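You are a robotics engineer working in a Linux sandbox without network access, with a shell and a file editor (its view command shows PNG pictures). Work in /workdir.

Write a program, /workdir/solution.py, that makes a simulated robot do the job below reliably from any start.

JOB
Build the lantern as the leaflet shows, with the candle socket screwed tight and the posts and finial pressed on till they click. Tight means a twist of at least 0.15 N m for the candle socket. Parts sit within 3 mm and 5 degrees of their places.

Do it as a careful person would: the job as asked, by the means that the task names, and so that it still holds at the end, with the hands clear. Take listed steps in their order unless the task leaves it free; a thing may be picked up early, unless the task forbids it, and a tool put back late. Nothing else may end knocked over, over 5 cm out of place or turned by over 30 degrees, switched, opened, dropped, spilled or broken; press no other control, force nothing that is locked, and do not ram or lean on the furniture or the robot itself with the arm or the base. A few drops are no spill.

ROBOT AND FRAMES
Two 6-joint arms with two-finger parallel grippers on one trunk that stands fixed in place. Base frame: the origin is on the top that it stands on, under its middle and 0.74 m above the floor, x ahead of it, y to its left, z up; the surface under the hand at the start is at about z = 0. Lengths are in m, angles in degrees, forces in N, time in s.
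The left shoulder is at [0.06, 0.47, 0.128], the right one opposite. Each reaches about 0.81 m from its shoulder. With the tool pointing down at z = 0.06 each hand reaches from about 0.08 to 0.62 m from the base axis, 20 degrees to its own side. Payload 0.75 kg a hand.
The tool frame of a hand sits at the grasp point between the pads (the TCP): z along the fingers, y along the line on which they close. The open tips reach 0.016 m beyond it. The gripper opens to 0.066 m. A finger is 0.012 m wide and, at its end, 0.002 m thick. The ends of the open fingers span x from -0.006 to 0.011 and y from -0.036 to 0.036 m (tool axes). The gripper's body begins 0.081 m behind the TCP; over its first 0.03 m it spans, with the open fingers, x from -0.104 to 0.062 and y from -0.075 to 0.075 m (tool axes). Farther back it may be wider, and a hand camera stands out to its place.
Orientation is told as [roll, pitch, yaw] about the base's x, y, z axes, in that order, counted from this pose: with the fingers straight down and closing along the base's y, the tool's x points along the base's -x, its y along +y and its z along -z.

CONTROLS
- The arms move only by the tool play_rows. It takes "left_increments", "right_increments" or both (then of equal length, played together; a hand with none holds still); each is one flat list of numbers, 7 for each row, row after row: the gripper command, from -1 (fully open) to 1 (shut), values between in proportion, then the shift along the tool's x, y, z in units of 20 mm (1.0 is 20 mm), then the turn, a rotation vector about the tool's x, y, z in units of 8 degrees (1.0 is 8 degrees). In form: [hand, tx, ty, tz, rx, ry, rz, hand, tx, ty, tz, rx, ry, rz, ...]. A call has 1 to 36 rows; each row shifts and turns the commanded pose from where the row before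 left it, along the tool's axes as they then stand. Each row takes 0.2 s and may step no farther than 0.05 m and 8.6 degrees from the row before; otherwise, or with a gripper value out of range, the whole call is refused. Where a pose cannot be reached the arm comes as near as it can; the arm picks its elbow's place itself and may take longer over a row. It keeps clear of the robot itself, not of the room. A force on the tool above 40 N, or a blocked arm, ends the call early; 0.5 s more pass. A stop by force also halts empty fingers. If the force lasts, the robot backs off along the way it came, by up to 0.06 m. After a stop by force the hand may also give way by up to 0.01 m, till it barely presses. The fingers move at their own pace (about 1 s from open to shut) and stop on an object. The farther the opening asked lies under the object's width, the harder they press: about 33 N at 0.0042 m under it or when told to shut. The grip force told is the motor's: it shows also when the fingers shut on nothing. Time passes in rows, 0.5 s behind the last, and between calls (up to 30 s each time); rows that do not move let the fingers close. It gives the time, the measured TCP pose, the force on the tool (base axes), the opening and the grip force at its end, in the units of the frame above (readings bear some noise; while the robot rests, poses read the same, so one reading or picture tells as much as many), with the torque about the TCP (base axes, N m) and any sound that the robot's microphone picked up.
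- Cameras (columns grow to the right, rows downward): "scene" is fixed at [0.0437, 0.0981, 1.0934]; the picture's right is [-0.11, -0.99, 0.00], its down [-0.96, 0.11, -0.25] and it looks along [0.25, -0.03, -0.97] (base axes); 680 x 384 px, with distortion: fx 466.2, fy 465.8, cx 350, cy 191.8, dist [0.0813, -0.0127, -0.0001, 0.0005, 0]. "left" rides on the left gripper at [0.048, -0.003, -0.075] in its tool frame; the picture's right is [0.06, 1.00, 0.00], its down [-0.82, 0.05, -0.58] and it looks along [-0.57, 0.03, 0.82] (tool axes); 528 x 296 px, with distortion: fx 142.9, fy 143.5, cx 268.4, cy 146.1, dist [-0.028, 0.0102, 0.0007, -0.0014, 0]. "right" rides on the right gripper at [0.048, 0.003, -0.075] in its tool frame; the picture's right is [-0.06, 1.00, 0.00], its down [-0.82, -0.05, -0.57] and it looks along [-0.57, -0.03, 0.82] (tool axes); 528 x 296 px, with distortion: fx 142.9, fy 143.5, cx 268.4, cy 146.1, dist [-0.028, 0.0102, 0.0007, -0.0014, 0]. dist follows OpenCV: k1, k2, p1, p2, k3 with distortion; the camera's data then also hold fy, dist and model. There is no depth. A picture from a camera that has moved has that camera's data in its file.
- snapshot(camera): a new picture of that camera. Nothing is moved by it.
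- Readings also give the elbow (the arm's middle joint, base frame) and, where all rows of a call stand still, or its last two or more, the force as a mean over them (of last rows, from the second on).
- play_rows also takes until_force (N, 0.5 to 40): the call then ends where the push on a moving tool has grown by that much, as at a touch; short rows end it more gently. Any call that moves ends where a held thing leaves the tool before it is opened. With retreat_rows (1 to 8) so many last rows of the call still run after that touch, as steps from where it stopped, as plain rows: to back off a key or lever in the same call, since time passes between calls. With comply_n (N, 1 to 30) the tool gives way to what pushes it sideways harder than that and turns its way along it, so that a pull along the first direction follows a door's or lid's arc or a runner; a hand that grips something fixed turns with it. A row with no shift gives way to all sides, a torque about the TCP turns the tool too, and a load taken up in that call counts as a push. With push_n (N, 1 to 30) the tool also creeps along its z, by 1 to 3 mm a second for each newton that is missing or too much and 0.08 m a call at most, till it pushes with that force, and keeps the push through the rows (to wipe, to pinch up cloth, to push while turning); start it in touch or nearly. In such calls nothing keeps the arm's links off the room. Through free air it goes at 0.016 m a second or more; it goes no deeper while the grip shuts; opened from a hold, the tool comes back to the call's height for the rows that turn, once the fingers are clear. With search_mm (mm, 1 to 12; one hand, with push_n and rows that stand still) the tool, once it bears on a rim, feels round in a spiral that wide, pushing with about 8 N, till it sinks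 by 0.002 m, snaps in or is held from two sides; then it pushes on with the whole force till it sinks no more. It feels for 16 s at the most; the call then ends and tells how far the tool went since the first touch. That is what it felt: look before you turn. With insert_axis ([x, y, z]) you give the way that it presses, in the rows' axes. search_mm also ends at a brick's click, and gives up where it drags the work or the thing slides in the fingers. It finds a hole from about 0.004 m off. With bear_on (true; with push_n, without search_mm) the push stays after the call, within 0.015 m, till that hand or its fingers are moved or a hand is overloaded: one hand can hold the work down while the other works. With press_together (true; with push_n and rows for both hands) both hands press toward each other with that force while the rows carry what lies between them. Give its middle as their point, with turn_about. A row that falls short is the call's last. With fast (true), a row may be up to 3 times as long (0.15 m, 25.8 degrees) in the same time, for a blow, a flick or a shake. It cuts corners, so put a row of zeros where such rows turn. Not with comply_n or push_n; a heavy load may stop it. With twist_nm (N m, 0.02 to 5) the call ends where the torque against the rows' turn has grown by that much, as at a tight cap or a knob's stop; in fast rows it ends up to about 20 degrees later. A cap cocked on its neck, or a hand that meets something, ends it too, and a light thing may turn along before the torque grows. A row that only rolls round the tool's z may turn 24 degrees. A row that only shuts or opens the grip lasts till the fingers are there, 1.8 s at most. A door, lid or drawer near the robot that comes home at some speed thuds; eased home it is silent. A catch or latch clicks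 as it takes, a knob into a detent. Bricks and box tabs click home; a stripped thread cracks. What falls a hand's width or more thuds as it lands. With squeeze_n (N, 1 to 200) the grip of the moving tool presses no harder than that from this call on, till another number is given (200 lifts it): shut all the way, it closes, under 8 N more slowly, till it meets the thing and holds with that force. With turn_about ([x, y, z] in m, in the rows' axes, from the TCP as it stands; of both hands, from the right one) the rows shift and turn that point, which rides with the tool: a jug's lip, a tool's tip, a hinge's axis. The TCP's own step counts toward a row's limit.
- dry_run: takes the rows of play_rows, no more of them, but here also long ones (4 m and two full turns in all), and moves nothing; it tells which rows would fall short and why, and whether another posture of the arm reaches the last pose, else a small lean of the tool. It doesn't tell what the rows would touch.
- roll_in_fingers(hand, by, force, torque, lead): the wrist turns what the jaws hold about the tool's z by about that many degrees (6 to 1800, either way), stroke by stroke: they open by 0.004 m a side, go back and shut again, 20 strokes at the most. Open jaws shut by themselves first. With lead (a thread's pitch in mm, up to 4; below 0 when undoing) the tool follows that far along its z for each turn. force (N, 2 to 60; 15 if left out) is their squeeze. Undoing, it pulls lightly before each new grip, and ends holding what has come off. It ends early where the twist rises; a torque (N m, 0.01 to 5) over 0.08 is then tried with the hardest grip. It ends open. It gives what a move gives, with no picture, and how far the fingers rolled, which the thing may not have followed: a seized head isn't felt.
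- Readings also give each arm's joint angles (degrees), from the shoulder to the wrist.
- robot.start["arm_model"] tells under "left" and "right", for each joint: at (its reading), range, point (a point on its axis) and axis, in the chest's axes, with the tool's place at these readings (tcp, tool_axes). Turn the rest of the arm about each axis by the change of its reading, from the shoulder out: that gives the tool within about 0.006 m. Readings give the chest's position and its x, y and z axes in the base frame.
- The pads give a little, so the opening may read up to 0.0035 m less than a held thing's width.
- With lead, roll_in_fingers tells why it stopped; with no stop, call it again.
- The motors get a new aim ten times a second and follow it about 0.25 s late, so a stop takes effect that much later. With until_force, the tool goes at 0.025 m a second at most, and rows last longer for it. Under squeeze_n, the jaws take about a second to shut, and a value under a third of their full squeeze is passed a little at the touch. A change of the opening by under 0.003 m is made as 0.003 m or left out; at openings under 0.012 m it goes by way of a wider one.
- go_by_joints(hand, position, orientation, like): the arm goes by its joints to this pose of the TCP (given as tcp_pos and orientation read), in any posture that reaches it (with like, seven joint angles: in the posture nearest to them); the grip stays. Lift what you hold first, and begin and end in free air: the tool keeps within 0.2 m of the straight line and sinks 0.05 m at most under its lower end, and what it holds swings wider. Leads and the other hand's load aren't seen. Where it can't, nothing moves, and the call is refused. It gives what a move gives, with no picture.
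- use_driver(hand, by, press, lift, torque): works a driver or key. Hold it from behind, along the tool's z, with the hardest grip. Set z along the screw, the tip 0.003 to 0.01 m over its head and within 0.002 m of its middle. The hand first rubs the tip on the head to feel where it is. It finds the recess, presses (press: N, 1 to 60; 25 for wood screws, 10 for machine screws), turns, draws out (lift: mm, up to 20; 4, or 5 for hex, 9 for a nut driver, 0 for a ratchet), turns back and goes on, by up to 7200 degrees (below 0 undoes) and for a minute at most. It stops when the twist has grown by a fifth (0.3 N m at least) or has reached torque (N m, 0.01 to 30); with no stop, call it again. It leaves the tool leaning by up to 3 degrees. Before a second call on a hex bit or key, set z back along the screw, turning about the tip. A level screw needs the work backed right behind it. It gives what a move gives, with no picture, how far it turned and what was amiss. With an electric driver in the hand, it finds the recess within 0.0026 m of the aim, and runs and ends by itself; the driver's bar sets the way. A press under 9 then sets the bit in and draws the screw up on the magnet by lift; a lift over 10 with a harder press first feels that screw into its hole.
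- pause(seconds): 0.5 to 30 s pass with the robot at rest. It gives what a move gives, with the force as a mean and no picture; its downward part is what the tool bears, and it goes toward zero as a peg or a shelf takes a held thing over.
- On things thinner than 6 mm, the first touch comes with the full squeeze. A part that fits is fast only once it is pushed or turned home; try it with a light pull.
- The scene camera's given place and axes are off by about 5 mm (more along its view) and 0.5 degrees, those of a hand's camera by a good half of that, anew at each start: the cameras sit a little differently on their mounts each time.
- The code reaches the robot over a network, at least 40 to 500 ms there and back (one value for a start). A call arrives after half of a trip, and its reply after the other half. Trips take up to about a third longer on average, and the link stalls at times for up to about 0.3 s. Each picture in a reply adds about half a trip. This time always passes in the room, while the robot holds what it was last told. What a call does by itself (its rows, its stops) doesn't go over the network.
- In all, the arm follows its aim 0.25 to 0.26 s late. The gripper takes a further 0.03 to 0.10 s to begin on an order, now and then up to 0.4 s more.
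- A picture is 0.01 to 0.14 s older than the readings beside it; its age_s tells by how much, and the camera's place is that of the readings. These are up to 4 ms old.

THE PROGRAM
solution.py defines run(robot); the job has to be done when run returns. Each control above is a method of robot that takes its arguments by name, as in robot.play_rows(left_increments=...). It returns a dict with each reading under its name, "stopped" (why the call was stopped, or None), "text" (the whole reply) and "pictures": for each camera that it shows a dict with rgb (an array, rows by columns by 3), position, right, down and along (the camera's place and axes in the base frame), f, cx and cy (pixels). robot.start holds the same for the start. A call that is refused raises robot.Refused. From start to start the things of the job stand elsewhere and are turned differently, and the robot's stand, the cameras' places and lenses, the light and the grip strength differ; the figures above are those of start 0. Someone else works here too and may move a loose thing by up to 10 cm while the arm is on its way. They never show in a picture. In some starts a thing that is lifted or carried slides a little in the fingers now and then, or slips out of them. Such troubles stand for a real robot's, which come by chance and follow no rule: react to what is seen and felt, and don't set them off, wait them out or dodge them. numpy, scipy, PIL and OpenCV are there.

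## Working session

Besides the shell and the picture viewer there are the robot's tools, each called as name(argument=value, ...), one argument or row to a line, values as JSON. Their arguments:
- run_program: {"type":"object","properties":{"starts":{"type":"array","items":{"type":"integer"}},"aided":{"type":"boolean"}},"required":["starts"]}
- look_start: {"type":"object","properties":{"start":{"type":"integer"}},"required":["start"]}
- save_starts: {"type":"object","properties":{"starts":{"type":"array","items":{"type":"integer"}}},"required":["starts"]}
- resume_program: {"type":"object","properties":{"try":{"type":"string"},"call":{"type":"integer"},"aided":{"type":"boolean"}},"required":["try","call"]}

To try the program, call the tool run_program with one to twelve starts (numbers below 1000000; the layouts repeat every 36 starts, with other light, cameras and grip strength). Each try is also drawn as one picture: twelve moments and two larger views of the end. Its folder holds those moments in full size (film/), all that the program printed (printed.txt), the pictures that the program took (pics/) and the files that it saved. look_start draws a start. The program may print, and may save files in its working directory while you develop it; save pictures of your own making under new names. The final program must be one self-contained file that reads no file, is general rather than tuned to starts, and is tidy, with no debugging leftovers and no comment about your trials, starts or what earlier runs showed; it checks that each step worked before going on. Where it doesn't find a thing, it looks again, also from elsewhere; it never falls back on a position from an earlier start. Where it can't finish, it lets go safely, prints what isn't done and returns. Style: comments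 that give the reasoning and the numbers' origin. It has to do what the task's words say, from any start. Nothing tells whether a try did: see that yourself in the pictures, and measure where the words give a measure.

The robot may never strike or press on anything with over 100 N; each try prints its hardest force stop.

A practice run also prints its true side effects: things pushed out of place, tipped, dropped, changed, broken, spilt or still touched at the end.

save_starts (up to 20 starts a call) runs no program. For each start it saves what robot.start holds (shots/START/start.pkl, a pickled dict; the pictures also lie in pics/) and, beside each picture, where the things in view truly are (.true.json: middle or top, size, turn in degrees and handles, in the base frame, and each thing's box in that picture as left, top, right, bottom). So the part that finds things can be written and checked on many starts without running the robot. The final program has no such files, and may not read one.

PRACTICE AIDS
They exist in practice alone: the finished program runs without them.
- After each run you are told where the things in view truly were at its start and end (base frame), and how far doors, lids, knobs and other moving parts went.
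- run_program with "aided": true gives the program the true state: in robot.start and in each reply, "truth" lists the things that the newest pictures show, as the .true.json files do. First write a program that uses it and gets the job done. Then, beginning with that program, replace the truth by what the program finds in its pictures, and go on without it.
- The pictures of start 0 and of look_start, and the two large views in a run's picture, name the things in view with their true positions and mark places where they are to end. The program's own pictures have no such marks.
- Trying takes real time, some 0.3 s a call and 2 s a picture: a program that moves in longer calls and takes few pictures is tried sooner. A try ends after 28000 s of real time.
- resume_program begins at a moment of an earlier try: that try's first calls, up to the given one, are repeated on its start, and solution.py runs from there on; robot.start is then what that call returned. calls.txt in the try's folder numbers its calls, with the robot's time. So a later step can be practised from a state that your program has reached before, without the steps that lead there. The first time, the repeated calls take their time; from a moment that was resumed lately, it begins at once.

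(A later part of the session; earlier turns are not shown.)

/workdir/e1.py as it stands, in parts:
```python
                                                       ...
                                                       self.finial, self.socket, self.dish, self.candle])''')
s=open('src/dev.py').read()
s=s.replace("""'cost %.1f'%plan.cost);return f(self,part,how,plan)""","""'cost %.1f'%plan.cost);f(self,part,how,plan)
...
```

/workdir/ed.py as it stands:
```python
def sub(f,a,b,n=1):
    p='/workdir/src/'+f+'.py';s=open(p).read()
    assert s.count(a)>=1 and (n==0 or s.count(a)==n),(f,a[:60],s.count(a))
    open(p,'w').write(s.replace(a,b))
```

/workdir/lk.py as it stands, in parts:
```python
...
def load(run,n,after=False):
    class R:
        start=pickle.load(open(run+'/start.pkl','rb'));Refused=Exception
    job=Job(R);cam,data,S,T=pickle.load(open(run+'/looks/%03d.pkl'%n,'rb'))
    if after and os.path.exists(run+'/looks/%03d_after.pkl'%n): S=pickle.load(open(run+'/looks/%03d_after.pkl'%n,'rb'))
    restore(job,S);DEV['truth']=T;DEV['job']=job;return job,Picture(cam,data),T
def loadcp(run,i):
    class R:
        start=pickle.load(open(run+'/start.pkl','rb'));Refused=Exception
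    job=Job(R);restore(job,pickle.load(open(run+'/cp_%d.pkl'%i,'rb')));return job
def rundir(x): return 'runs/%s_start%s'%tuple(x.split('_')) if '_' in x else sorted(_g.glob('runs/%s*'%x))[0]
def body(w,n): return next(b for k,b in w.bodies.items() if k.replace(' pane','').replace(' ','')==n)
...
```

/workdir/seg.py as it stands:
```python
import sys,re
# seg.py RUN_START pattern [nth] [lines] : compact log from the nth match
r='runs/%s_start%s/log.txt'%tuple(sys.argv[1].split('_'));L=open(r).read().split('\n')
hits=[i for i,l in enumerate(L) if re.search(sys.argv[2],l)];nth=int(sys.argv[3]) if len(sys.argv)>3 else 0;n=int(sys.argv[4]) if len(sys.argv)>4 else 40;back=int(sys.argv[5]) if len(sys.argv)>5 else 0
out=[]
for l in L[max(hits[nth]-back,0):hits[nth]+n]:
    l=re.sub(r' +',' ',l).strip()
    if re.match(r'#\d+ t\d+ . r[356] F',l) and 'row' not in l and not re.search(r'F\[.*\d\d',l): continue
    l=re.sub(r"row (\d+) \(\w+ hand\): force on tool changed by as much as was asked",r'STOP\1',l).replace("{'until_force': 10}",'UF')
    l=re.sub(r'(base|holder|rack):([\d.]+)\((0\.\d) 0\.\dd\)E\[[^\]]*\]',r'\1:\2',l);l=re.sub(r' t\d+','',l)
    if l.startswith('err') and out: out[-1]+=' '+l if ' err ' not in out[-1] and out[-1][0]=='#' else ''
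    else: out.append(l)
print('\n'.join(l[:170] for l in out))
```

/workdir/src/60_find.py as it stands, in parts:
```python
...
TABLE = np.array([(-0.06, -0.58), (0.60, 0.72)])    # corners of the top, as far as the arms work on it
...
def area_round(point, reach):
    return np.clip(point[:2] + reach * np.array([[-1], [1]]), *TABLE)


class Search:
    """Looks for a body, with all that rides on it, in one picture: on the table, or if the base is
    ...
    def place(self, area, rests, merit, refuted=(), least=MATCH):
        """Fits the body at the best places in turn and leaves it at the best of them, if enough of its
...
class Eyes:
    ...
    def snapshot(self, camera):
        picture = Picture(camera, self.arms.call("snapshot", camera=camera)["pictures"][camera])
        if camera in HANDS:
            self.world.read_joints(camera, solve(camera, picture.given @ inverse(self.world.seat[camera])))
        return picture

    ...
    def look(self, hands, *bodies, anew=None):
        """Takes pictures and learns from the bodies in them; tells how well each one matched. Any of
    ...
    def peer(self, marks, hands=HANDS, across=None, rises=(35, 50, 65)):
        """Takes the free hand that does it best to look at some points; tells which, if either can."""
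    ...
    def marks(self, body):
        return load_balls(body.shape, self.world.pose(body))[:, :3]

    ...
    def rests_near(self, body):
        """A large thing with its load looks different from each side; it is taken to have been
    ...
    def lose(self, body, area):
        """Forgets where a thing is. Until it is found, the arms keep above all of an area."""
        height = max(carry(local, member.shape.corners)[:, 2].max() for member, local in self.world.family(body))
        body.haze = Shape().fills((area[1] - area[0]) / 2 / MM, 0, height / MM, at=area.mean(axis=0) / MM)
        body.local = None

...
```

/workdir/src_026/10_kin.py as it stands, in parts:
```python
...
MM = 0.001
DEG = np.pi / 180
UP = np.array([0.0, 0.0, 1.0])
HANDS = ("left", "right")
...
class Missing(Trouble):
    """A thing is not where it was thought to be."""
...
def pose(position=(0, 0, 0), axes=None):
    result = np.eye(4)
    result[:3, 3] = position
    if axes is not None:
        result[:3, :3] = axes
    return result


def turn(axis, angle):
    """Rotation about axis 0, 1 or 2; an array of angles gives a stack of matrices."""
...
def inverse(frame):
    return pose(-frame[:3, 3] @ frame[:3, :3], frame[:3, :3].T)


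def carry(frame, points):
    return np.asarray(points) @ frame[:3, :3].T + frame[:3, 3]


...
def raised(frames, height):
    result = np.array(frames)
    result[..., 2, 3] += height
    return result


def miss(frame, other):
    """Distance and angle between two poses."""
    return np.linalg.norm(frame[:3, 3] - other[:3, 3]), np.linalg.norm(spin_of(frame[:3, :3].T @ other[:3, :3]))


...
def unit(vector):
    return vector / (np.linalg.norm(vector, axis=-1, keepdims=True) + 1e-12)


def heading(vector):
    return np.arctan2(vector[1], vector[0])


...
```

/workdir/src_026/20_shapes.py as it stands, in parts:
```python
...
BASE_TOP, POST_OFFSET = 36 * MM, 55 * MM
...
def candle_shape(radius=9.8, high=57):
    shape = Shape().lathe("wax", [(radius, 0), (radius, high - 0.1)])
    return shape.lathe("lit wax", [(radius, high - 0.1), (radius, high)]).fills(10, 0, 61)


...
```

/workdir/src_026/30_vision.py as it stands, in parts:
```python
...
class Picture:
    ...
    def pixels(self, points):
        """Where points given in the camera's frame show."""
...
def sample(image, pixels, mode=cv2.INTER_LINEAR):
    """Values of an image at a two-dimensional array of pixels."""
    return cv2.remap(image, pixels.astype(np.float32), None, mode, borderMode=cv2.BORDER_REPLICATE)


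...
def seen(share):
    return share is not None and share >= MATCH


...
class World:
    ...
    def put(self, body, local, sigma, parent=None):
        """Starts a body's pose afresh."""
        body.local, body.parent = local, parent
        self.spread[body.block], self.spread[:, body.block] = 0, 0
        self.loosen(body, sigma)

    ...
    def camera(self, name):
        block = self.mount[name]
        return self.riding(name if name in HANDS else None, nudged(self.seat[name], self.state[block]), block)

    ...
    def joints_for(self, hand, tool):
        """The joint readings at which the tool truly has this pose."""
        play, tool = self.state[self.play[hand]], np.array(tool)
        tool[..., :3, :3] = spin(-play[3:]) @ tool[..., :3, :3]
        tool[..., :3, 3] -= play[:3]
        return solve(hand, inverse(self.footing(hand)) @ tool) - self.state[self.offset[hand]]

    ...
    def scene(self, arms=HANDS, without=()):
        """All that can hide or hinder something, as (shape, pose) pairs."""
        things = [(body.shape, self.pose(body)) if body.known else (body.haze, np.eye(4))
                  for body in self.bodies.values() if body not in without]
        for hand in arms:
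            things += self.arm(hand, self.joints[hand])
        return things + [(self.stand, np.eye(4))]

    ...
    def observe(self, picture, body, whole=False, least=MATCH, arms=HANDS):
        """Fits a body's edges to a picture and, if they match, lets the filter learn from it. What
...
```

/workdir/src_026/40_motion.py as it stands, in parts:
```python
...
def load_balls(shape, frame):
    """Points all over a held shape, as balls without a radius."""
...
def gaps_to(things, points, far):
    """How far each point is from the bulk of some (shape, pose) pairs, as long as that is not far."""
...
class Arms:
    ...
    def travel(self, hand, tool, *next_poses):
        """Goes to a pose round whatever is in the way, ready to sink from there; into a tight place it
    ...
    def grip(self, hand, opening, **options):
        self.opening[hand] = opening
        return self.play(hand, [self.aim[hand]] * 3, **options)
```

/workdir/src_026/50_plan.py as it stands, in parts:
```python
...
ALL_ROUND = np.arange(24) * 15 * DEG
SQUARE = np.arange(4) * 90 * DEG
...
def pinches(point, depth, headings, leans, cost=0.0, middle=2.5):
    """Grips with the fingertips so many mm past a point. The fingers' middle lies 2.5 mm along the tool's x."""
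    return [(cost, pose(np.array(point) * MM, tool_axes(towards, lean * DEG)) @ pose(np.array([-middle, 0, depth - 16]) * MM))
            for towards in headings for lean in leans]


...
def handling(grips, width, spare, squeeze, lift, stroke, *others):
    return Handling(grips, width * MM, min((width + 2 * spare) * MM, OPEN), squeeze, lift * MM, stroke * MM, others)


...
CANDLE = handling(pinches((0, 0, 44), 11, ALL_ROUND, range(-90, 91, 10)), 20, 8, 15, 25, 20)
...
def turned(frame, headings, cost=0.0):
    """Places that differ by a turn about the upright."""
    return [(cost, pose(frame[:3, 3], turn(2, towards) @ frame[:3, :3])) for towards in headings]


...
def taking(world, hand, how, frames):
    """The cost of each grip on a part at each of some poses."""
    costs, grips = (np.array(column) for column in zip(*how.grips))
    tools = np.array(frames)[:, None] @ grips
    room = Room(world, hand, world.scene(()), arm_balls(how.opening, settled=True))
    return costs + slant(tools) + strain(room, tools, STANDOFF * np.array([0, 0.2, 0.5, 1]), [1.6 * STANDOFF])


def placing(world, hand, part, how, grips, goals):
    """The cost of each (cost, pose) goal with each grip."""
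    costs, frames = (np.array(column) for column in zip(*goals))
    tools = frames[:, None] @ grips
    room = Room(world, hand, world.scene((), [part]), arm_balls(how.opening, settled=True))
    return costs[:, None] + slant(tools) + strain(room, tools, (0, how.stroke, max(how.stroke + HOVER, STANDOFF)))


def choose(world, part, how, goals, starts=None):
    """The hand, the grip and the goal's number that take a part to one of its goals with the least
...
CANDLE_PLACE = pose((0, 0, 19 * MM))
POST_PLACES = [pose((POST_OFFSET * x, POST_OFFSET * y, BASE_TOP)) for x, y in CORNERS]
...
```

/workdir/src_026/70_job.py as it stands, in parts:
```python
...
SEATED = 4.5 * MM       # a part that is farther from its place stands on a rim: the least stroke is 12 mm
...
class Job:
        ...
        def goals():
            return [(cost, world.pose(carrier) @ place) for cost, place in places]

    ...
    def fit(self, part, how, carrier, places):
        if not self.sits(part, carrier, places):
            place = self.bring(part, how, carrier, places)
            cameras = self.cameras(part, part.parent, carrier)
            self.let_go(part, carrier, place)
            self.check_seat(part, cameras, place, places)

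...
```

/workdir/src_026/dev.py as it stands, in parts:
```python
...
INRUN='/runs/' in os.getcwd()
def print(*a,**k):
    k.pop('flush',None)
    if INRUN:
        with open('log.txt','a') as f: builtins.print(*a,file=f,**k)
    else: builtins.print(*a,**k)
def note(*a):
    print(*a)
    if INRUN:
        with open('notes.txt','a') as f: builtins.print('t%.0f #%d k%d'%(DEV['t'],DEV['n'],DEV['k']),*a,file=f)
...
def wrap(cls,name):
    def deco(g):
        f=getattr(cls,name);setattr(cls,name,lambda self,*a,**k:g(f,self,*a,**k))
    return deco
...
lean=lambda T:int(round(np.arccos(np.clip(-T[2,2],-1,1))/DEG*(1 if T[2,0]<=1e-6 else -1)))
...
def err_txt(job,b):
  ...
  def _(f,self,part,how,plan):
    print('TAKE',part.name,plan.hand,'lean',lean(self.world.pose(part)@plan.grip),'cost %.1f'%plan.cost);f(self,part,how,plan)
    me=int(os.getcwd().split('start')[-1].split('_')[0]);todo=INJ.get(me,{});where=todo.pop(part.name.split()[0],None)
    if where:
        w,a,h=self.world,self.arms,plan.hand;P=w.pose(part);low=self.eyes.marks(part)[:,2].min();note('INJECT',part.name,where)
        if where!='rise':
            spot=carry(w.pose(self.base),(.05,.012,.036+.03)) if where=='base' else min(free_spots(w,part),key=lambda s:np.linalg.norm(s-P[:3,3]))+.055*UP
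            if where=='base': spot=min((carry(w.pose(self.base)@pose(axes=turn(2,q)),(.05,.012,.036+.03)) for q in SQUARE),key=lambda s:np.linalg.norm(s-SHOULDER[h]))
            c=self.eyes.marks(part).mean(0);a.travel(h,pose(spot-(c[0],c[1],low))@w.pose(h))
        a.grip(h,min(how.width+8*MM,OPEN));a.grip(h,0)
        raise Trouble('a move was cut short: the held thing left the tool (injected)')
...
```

```bash
cd /workdir; export OMP_NUM_THREADS=1 OPENBLAS_NUM_THREADS=1; python3 seg.py 026_1001 'INJECT' 0 22 0 | cut -c1-190; python3 seg.py 026_1004 'INJECT socket' 0 24 0 | cut -c1-190
python3 - <<'EOF'
from ed import sub
sub('60_find','''        """On the base, a thing has to lie well inside the edge, or it would have fallen off."""''','''        """On the base, a thing's middle has to lie inside the edge, or it would have fallen off."""''')
sub('60_find','''max() < 63 * MM''','''max() < 75 * MM''')
EOF
cat > t2.py <<'EOF'
from lk import *
for run,ns in (('026_1001',(22,23,24,25)),('026_1004',(31,32,33,34,35)),('026_99',(24,25)),('026_1002',(30,31,35,36)),('025_29',(12,14)),('025_54',(6,13))):
 for n in ns:
    job,pic,T=load(rundir(run),n);w=job.world;b=job.socket
    if b.parent in HANDS: continue
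    t=[x for x in T if x['name']=='candle socket']
    job.eyes.lose(b,TABLE);o=[]
    for base in(None,job.base):
      m=Search(w,pic,b,base).place(area_round(w.pose(job.base)[:3,3],.085 if base else .16),b.rests,.1)
      o.append('%.2f %s'%(m,err_txt(job,b) if m else ''));job.eyes.lose(b,TABLE)
    print(run,n,pic.camera,o,flush=True)
EOF
timeout 560 python3 -u t2.py 2>&1 | grep -v '^  search' | tail -40
```

```text
INJECT socket base
#58 l r15 F[ 1 -2 2] w28.3 err [-3.8 -1.9 -6.4]mm [0.1 0.9 -0.0]d
#59 l r3 F[ 0 -1 2] w36.4
a move was cut short: the held thing left the tool (injected)
TROUBLE a move was cut short: the held thing left the tool (injected)
#61 l r3 F[ 0 -2 2] w14.0
FIND socket
#63 l r25 F[-6 8 -2] w66.1
search socket left k23 0 m0.00 err -1 1s
look23 l base:0.83 rack:0.42(0.0 0.0d) holder:0.81
#65 l r14 F[-2 6 1] w66.1
search socket left k24 0.20961631419973528 m0.29 err 28 1s
look24 l base:0.93 holder:0.68 socket:0.73(52.2 177.9d)E[-0.1 27.0 -36.0] finial:0.94(0.2 0.7d)E[-1.0 -1.0 0.2] candle:0.90(3.0 0.1d)E[-2.1 -0.1 -0.1]
no grip takes the socket to its place
TROUBLE no grip takes the socket to its place regrip
no grip takes the socket to its place
TROUBLE no grip takes the socket to its place
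no grip takes the socket to its place
TROUBLE no grip takes the socket to its place regrip
no grip takes the socket to its place
INJECT socket base
#82 l r14 F[ 2 -1 3] w26.9 err [-0.9 -0.3 -2.5]mm [-0.1 0.7 0.2]d
#83 l r3 F[0 0 0] w36.9
a move was cut short: the held thing left the tool (injected)
TROUBLE a move was cut short: the held thing left the tool (injected)
#85 l r3 F[-1 2 0] w14.0
FIND socket
#87 l r5 F[ 6 -9 0] w66.0
search socket left k32 0 m0.00 err -1 0s
look32 l base:0.88 rack:0.73(0.2 0.0d) holder:0.66 frame:0.87(0.3 0.1d)E[-0.1 1.0 -0.3] roof:0.95(0.2 0.1d)E[-0.7 2.3 -0.6]
#89 l r15 F[ 6 -6 -1] w66.0
search socket left k33 0 m0.00 err -1 1s
look33 l base:0.97 holder:0.97
#91 l r12 F[ 0 -1 -6] w66.0
search socket scene k34 0 m0.00 err -1 2s
search socket scene k34 0.40950078700474846 m0.48 err 6 1s
#93 l r11 F[1 0 4] w66.0
search socket left k35 0.4661082712169124 m0.64 err 2 2s
look35 l base:0.94 rack:0.74(0.4 0.1d) holder:0.92 socket:0.73(38.5 170.2d)E[0.5 0.8 0.2]
TAKE socket left lean -18 cost 3.4
#96 l r3 F[-1 2 1] w43.0
#97 l r15 F[ 1 -1 2] w43.0
026_1001 22 scene ['0.00 ', '0.00 ']
026_1001 23 left ['0.00 ', '0.34 E[-0.2 2.6 0.3]']
026_1001 24 left ['0.19 E[-0.7 27.7 -36.0]', '0.10 E[-1.7 0.6 0.4]']
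026_1001 25 scene ['0.00 ', '0.00 ']
026_1004 31 scene ['0.00 ', '0.00 ']
026_1004 32 left ['0.00 ', '0.29 E[-3.2 0.1 0.3]']
026_1004 33 left ['0.00 ', '0.36 E[-2.4 2.3 0.4]']
026_1004 34 scene ['0.00 ', '0.41 E[-3.7 4.5 -0.1]']
026_1004 35 left ['0.00 ', '0.33 E[0.6 1.1 0.3]']
026_99 24 scene ['0.34 E[-7.1 2.0 -0.0]', '0.00 ']
026_99 25 left ['0.00 ', '0.00 ']
026_1002 30 scene ['0.32 E[3.3 0.8 0.4]', '0.00 ']
026_1002 31 left ['0.47 E[2.6 0.5 0.4]', '0.00 ']
026_1002 35 scene ['0.00 ', '0.00 ']
026_1002 36 left ['0.00 ', '0.00 ']
025_29 12 left ['0.00 ', '0.12 E[279.3 -71.7 34.9]']
025_29 14 scene ['0.00 ', '0.14 E[283.9 -82.8 34.9]']
025_54 6 right ['0.37 E[-1.5 1.7 -0.6]', '0.00 ']
025_54 13 scene ['0.24 E[1.4 1.7 -1.1]', '0.00 ']
```

```bash
cd /workdir; export OMP_NUM_THREADS=1 OPENBLAS_NUM_THREADS=1
python3 - <<'EOF'
from ed import sub
sub('60_find','''        search = Search(self.world, picture, body, self.base if self.marks(body)[:, 2].min() > BASE_TOP / 2 else None)
        merit = max(search.merit(share), self.confirmed.get(body, 0)) if seen(share) else 0
        if anew and search.place(area_round(body.local[:3, 3], 0.045), self.rests_near(body), max(merit + 0.05, 0.2)):
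            share = self.world.observe(picture, body)
            merit = search.merit(share or 0)
        if merit > 0.2:
            self.confirmed[body] = merit
        return share
''','''        def rate():
            base = self.base if self.marks(body)[:, 2].min() > BASE_TOP / 2 else None
            return Search(self.world, picture, body, base).merit(share or 0)

        merit = max(rate(), self.confirmed.get(body, 0)) if seen(share) else 0
        area = area_round(self.marks(body).mean(axis=0), 0.045)
        if anew and self.search(picture, body, area, self.rests_near(body), max(merit + 0.05, 0.2)):
            share = self.world.observe(picture, body)
            merit = rate()
        if merit > 0.2:
            self.confirmed[body] = merit
        return share

    def search(self, picture, body, area, rests, merit, refuted=()):
        """Searches an area of the table and, for a small thing that has fallen, the top of the base too."""
        found = Search(self.world, picture, body).place(area, rests, merit, refuted)
        if body in self.upset and not body.large and self.base.known:
            top = area_round(self.base.local[:3, 3], 0.085)
            return Search(self.world, picture, body, self.base).place(top, rests, max(found, merit, 0.2), refuted) or found
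        return found

    def find_wick(self, candle):
        """The ends of a lying candle differ only by the wick, a pale speck that shows from the side:
        2 to 4 mm past that end, the middle line is brighter than the lines 4 mm to both sides of it."""
        world = self.world
        hand = self.peer(self.marks(candle), across=heading(candle.local[:3, 2]), rises=(50, 65, 80))
        if not hand or not seen(self.look([hand], self.base, candle)[candle]):
            raise Missing(candle)
        picture, aside = self.snapshot(hand), unit(np.cross(UP, candle.local[:3, 2]))
        ends, ridges = [candle.local, candle.local @ pose(CANDLE_LENGTH * UP, turn(0, np.pi))], []
        for frame in ends:
            line = carry(frame, np.outer(CANDLE_LENGTH + np.array([2, 3, 4]) * MM, UP))
            points = line + np.arange(-6, 7)[:, None, None] * MM * aside
            bright = sample(picture.rgb[..., 2], picture.pixels(carry(inverse(world.camera(hand)[0]), points)))
            ridges.append((bright[4:-4] - np.maximum(bright[:-8], bright[8:])).max())
        candle.local = ends[np.argmax(ridges)]
        self.confirmed[candle] = 1      # no search by edges may overrule this
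''')
sub('60_find','''                picture = self.snapshot(camera)
                merit = Search(world, picture, body).place(region, rests, 0.15, refuted)
                if body in self.upset and not body.large:
                    top = area_round(world.pose(self.base)[:3, 3], 0.085)
                    merit = Search(world, picture, body, self.base).place(top, rests, max(merit, 0.2), refuted) or merit
                if merit:
''','''                merit = self.search(self.snapshot(camera), body, region, rests, 0.15, refuted)
                if merit:
''')
sub('20_shapes','''BASE_TOP, POST_OFFSET = 36 * MM, 55 * MM''','''BASE_TOP, POST_OFFSET, CANDLE_LENGTH = 36 * MM, 55 * MM, 57 * MM''')
sub('20_shapes','''def candle_shape(radius=9.8, high=57):''','''def candle_shape(radius=9.8, high=CANDLE_LENGTH / MM):''')
sub('50_plan','''# Grips that lean by 45 degrees or so on a lying part lean as much the other way once it stands.
# Thin tin and wax get a light squeeze.
DISH = handling(pinches((0, 0, 11), 8.3, ALL_ROUND, (0, 12, -12, 24)), 53.5, 7, 6, 25, 17)''','''def when_fallen(heights, headings):
    """For a thin part that lies on the table, where the fingertips can only pass its axis by 5 mm."""
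    leans = [side * lean for lean in range(40, 111, 10) for side in (1, -1)]
    return sum((pinches((0, 0, height), 5, headings, leans, 2.5 + count / 2) for count, height in enumerate(heights)), [])


# Grips that lean by 45 degrees or so on a lying part lean as much the other way once it stands.
# Thin tin and wax get a light squeeze. The dish is held at the very tips: farther in, it creeps up.
DISH = handling(pinches((0, 0, 11), 6, ALL_ROUND, (0, 12, -12, 24)), 53.5, 7, 6, 25, 17)''')
sub('50_plan','''CANDLE = handling(pinches((0, 0, 44), 11, ALL_ROUND, range(-90, 91, 10)), 20, 8, 15, 25, 20)
POST = handling(pinches((0, 0, 114), 14, SQUARE, range(-90, 91, 10)), 23, 6, 200, 30, 15)''','''CANDLE = handling(pinches((0, 0, 44), 11, ALL_ROUND, range(-90, 91, 10)) + when_fallen([44], ALL_ROUND), 20, 8, 15, 25, 20)
POST = handling(pinches((0, 0, 114), 14, SQUARE, range(-90, 91, 10)) + when_fallen([110, 80], SQUARE), 23, 6, 200, 30, 15)''')
sub('70_job','''        if not np.isfinite(placing(self.world, part.parent, part, how, grip[None], [(0, goal)])).all():
''','''        if not np.isfinite(placing(self.world, part.parent, part, how, grip[None], [(0, raised(goal, SEATED))])).all():
''')
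sub('70_job','''        costs = placing(world, part.parent, part, how, self.held[1][None], goals())[:, 0]
''','''        costs = placing(world, part.parent, part, how, self.held[1][None], goals(SEATED))[:, 0]
''')
sub('70_job','''        def goals():
            return [(cost, world.pose(carrier) @ place) for cost, place in places]
''','''        def goals(height=0):
            return [(cost, raised(world.pose(carrier) @ place, height)) for cost, place in places]
''')
sub('70_job','''        find a new way for it."""''','''        find a new way for it. If the fingers now touch down first, it may be let go a little higher."""''')
sub('70_job','''    def fit_post(self):
''','''    def fit_candle(self):
        if self.candle.parent is None and self.candle.local[2, 2] < 0.5:
            self.eyes.find_wick(self.candle)
        self.fit(self.candle, CANDLE, self.socket, turned(CANDLE_PLACE, ALL_ROUND))

    def fit_post(self):
''')
sub('70_job','''                ("the candle", do(self.fit, self.candle, CANDLE, self.socket, turned(CANDLE_PLACE, ALL_ROUND))),
''','''                ("the candle", self.fit_candle),
''')
EOF
cat > t2.py <<'EOF'
from lk import *
job,pic,T=load(rundir('026_1003'),67,True);w=job.world;candle=job.candle;picture=pic;hand='left'
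aside=unit(np.cross(UP, candle.local[:3, 2]))
for frame in [candle.local, candle.local @ pose(CANDLE_LENGTH * UP, turn(0, np.pi))]:
    line = carry(frame, np.outer(CANDLE_LENGTH + np.array([2, 3, 4]) * MM, UP))
    points = line + np.arange(-6, 7)[:, None, None] * MM * aside
    px=picture.pixels(carry(inverse(w.camera(hand)[0]), points));bright = sample(picture.rgb[..., 2], px)
    print(px[6,1],bright.T.round(),(bright[4:-4] - np.maximum(bright[:-8], bright[8:])).max())
for run,n,nm,how,G in (('026_1002',79,'post1',POST,lambda j:sum((turned(j.world.pose(j.base)@h,SQUARE) for h in POST_PLACES),[])),('026_1003',77,'candle',CANDLE,lambda j:turned(j.world.pose(j.socket)@CANDLE_PLACE,ALL_ROUND))):
    job,pic,T=load(rundir(run),n);w=job.world;b=body(w,nm);P=w.pose(b);t=time.time()
    p=choose(w,b,how,G(job))[0];print(nm,p.cost,p.hand,p.hand and (lean(P@p.grip),lean(G(job)[p.goal][1]@p.grip)),time.time()-t)
EOF
python3 t2.py
```

```text
[276.2  97.1] [[125. 117. 125. 136. 142. 144. 145. 138. 124. 109.  99. 100.  92.]
 [101. 101. 101.  97.  92.  93. 102.  96.  83.  80.  81.  86.  76.]
 [102. 102. 101.  97.  91.  90. 103.  94.  66.  64.  62.  65.  57.]] 26.888672
[230.8  91.8] [[219. 219. 215. 209. 202. 199. 194. 188. 180. 171. 158. 152. 146.]
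 [168. 171. 165. 161. 155. 153. 151. 149. 146. 142. 135. 133. 132.]
 [146. 147. 143. 138. 133. 128. 125. 126. 128. 129. 128. 128. 127.]] -5.3515625
post1 6.830032589299255 left (10, 100) 0.04937887191772461
candle 5.52763841534172 left (20, -70) 0.0619359016418457
```

```bash
cd /workdir; export OMP_NUM_THREADS=1 OPENBLAS_NUM_THREADS=1
cat > t2.py <<'EOF'
from lk import *
import glob
rng=np.random.default_rng(1);R=[]
for d in sorted(glob.glob('runs/02[56]_*')):
  for cp in (3,6):
    if not os.path.exists(d+'/cp_%d.pkl'%cp): continue
    job=loadcp(d,cp);w=job.world
    for h in HANDS: w.joints[h]=w.joints_for(h,job.arms.rests[h][0])
    post=[p for p in job.posts if not p.fast][0];home=w.pose(post)[:3,3];B=w.pose(job.base)
    holes=[hole for hole in POST_PLACES if all(miss(p.local, hole)[0] > 0.01 for p in job.posts if p.fast)]
    G=sum((turned(B@h,SQUARE) for h in holes),[])
    for k in range(4):
      for _ in range(200):
        a=rng.uniform(0,2*np.pi);c=home+(B[:3,3]-home)*rng.uniform(0,.5)+rng.uniform(.05,.1)*np.array([np.cos(a),np.sin(a),0]);c[2]=0
        P=pose(c,turn(2,a))@post.rests[0][0]
        if gaps_to(w.scene((),[post]),load_balls(post.shape,P)[:,:3],.05).min()>.001: break
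      else: continue
      w.put(post,P,np.zeros(6));p=choose(w,post,POST,G)[0]
      tk=min(taking(w,h,POST,[P]).min() for h in HANDS)
      R.append((p.cost,tk,cp));
R=np.array(R);print(len(R))
for cp in(3,6):
  r=R[R[:,2]==cp];print(cp,len(r),'feasible',np.isfinite(r[:,0]).mean(),'<10',(r[:,0]<10).mean(),'<15',(r[:,0]<15).mean(),'takeable',np.isfinite(r[:,1]).mean())
EOF
python3 t2.py
```

```text
170
3 88 feasible 0.7954545454545454 <10 0.75 <15 0.7727272727272727 takeable 0.8295454545454546
6 82 feasible 0.8780487804878049 <10 0.8048780487804879 <15 0.8658536585365854 takeable 0.9512195121951219
```

```bash
cd /workdir; export OMP_NUM_THREADS=1 OPENBLAS_NUM_THREADS=1
python3 - <<'EOF'
from ed import sub
sub('50_plan','when_fallen([110, 80], SQUARE)','when_fallen([116, 95, 70, 45], SQUARE)')
EOF
python3 t2.py; python3 seg.py 026_106 'yellow pane is not' 0 14 14 | cut -c1-200;  python3 seg.py 026_106 'base is not' 0 12 8 | cut -c1-200; python3 seg.py 026_104 'socket is not' 0 10 10 | cut -c1-200
```

```text
170
3 88 feasible 0.8409090909090909 <10 0.8068181818181818 <15 0.8181818181818182 takeable 0.9090909090909091
6 82 feasible 0.8780487804878049 <10 0.8658536585365854 <15 0.8780487804878049 takeable 0.9512195121951219
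#366 l r6 UF F[ 1 -5 0] w2.4 err [-1.7 -0.5 0.5]mm [-0.1 -0.1 -0.1]d
short 0.5
look125 rl base:0.83 yellow:0.73(0.3 0.1d)E[-0.9 -0.7 0.4]
astray 1.8 [-0.8 -0.7 -1.5]mm [-0.2 -0.1 -0.2]d
#369 l r25 UF F[-1 0 6] w2.4 err [-0.2 -0.5 3.0]mm [-0.1 -0.2 0.0]d
short 3.0
#370 l r3 F[ 0 -1 4] w18.5
#371 l r6 F[ 0 -1 -6] w18.5 err [0.5 -1.0 1.8]mm [-0.0 -0.3 -0.0]d
look127 r base:0.67 yellow:0.53(0.0 0.0d)E[-0.9 -0.0 -0.0]
look128 l base:0.75 yellow:0.46(0.0 0.0d)E[-0.9 -0.0 -0.0]
the yellow pane is not where it was
TROUBLE the yellow pane is not where it was
FIND yellow pane
#375 l r17 F[ 0 -3 -4] w18.5
#376 r r13 F[-1 -8 -2] w66.0
look130 r base:0.66 yellow:0.83(1.4 0.2d)E[-1.1 0.1 -1.4]
astray 0.4 [0.4 -0.1 -0.1]mm [0.0 0.0 -0.1]d
astray 1.6 [-0.0 0.0 -1.4]mm [-0.1 -0.2 -0.0]d
astray 1.6 [-0.0 0.0 -1.4]mm [-0.4 0.1 180.0]d
== 9 the red and yellow panes cpu 158
TAKE frame right lean 55 cost 3.1
#379 r r3 F[-1 -7 -2] w46.1
#380 r r26 F[-1 1 3] w46.1 err [4.9 -3.3 12.2]mm [1.7 -0.3 0.5]d
#398 r r5 F[-1 1 2] w31.2
#399 r r5 F[-2 -2 1] w31.2
#400 r r7 UF F[0 1 6] w31.2 err [-0.7 1.6 8.2]mm [0.6 -0.2 0.2]d
#401 r r6 F[ 0 -1 7] w31.2 err [-1.3 2.0 8.9]mm [0.8 -0.2 0.0]d
short 2.9
look140 lr base:0.52 frame:0.75(0.7 1.2d)E[-1.5 -0.9 -0.6]
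the base is not where it was
TROUBLE the base is not where it was
#404 r r4 F[ 1 0 -8] w31.2 err [-0.3 0.9 -3.0]mm [-0.2 0.1 -0.1]d
FIND base
#406 r r27 F[6 2 3] w31.2
#407 l r7 F[1 0 3] w66.0
look143 l base:0.75(1.2 0.0d)E[4.3 0.3 -0.2]
SET frame on base lean 57
#410 l r22 F[ 2 -1 -3] w66.0
#411 r r30 F[-1 -5 -1] w31.2 err [-0.1 1.9 -1.2]mm [-0.3 -0.1 0.0]d
#62 l r3 F[-2 3 0] w42.9
#63 l r6 F[-1 1 -7] w42.9 err [-0.5 0.6 0.1]mm [-0.2 -0.2 0.2]d
look26 l socket:0.71(3.8 0.5d)E[-0.3 0.4 0.2]
TAKE socket left lean -36 cost 1.8
#65 l r3 F[ 0 0 -5] w42.9
#66 l r11 F[ 1 -1 2] w42.9 err [-0.2 -0.2 -0.5]mm [-0.1 -0.2 -0.0]d
search socket left k27 0 m0.00 err -1 1s
look27 l base:0.88 socket:0.52(0.0 0.0d)E[-0.7 0.3 0.2]
the socket is not where it was
TROUBLE the socket is not where it was
FIND socket
#69 l r13 F[ 3 -6 2] w66.0
search socket left k29 0 m0.00 err -1 1s
look29 l base:0.59 rack:0.60(0.2 0.1d) holder:0.83 frame:0.68(0.1 0.1d)E[-1.9 1.5 -0.2] socket:0.82(0.8 0.3d)E[0.2 0.6 0.2]
TAKE socket left lean -36 cost 1.8
#72 l r3 F[ 1 -5 1] w42.9
#73 l r16 F[ 0 -1 4] w42.9 err [0.6 0.1 -0.3]mm [-0.1 0.1 0.1]d
```

```bash
cd /workdir; for d in runs/0[12][0-9]_*; do [ -f $d/log.txt ] && awk -v d=${d#runs/} '/^TAKE/{t=$2" "$3; n++} /held thing left tool/{print d, "take#" n, t, $1,$2,$3,$4, $(NF-8),$(NF-7),$(NF-6)}' $d/log.txt; done; ls -d runs/02[1-6]_* | wc -l; for d in runs/02[3-6]_*; do echo -n "${d#runs/}:$(grep -c '^TAKE' $d/log.txt) "; done | sed 's/_start/_/g'
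```

```text
022_start1 take#3 socket left #61 t168 l r26 w0.0 row 14
023_start13 take#2 socket left #58 t169 l r7 w2.7 row 6
024_start53 take#2 socket left #58 t167 l r4 w0.0 row 4
026_start1002 take#3 socket left #72 t173 l r4 w0.0 row 4
026_start1002 take#7 post 1 #188 t428 l r11 w0.0 row 6
026_start99 take#2 socket left #68 t192 l r4 w0.0 row 4
026_start99 take#14 roof right #489 t1060 r r4 w0.0 row 4
56
023_11:13 023_12:17 023_13:16 023_15:15 023_3:0 023_6:14 023_7:6 023_8:14 024_11:15 024_15:0 024_3:0 024_52:14 024_53:15 024_54:0 024_55:14 024_56:14 024_57:7 024_58:0 024_60:12 024_7:15 025_10:17 025_15:17 025_25:14 025_26:16 025_28:15 025_29:14 025_3:14 025_5:18 025_52:16 025_54:14 025_58:14 025_60:15 026_1001:2 026_1002:7 026_1003:7 026_1004:18 026_102:14 026_103:16 026_104:16 026_105:15 026_106:14 026_107:16 026_93:14 026_99:16 
```

```bash
cd /workdir; export OMP_NUM_THREADS=1 OPENBLAS_NUM_THREADS=1
python3 - <<'EOF'
from ed import sub
import re
s=open('src/dev.py').read()
i=s.index('INJ={');j=s.index('if INRUN:\n  @wrap(Eyes')
s=s[:i]+'''INJ={2001:{'candle':'tilt','finial':'mid'},2002:{'post1':'mid','frame':'rise'},2003:{'candle':'tilt','post3':'mid'},2004:{'post2':'mid','roof':'mid'},
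 2005:{'candle':'mid','post4':'mid'},2006:{'socket':'mid','frame':'mid'},2007:{'dish':'mid','post1':'rise','finial':'rise'},2008:{'candle':'tilt','yellow':'rise','finial':'table'}}
'''+s[j:]
s=s.replace("where=todo.pop(part.name.split()[0],None)","where=todo.pop(part.name.split()[0]+(str(1+sum(p.fast for p in self.posts)) if part in self.posts else ''),None)")
s=s.replace("        if where!='rise':\n","""        if where in('mid','tilt'):
            way=(w.pose(self.base)-P)[:3,3]*(1,1,0);way=unit(way)*min(.3*np.linalg.norm(way),.07)
            try: a.travel(h,pose(way+.02*UP)@w.pose(h)@pose(axes=turn(1,(30 if where=='tilt' else 0)*DEG)))
            except Trouble as e: note('inj',e)
        elif where!='rise':
""")
open('src/dev.py','w').write(s)
sub('60_find','''        candle.local = ends[np.argmax(ridges)]
''','''        print("RIDGES", ridges)
        candle.local = ends[np.argmax(ridges)]
''')
EOF
python3 build.py dev; timeout 500 python3 mock.py 3 20 2>&1 | tail -3;  rm -rf src_027; cp -r src src_027; python3 -c "print([(n,n%36) for n in range(2001,2009)])"
```

```text
2596 lines
3 dis:l0(0)0 soc:l-36(2)54 swl225 can:l0(0)0 pos:l0(0)0 pos:l0(0)0 pos:l0(0)0 pos:l0(0)0 gre:l20(0)20 blu:l20(0)20 red:l20(0)20 yel:l30(1)30 fra:r45(4)45 roo:l50(3)50 fin:l10(3)-72 | 764s 218 calls cpu 17
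20 dis:l0(0)0 soc:l27(3)-63 swl225 can:l0(0)0 pos:l0(0)0 pos:l0(0)0 pos:l0(0)0 pos:l0(0)0 gre:l10(0)10 blu:l10(0)10 red:l20(0)20 yel:l20(1)20 fra:r55(4)55 roo:l50(3)50 fin:l-34(1)48 | 783s 222 calls cpu 15
[(2001, 21), (2002, 22), (2003, 23), (2004, 24), (2005, 25), (2006, 26), (2007, 27), (2008, 28)]
```

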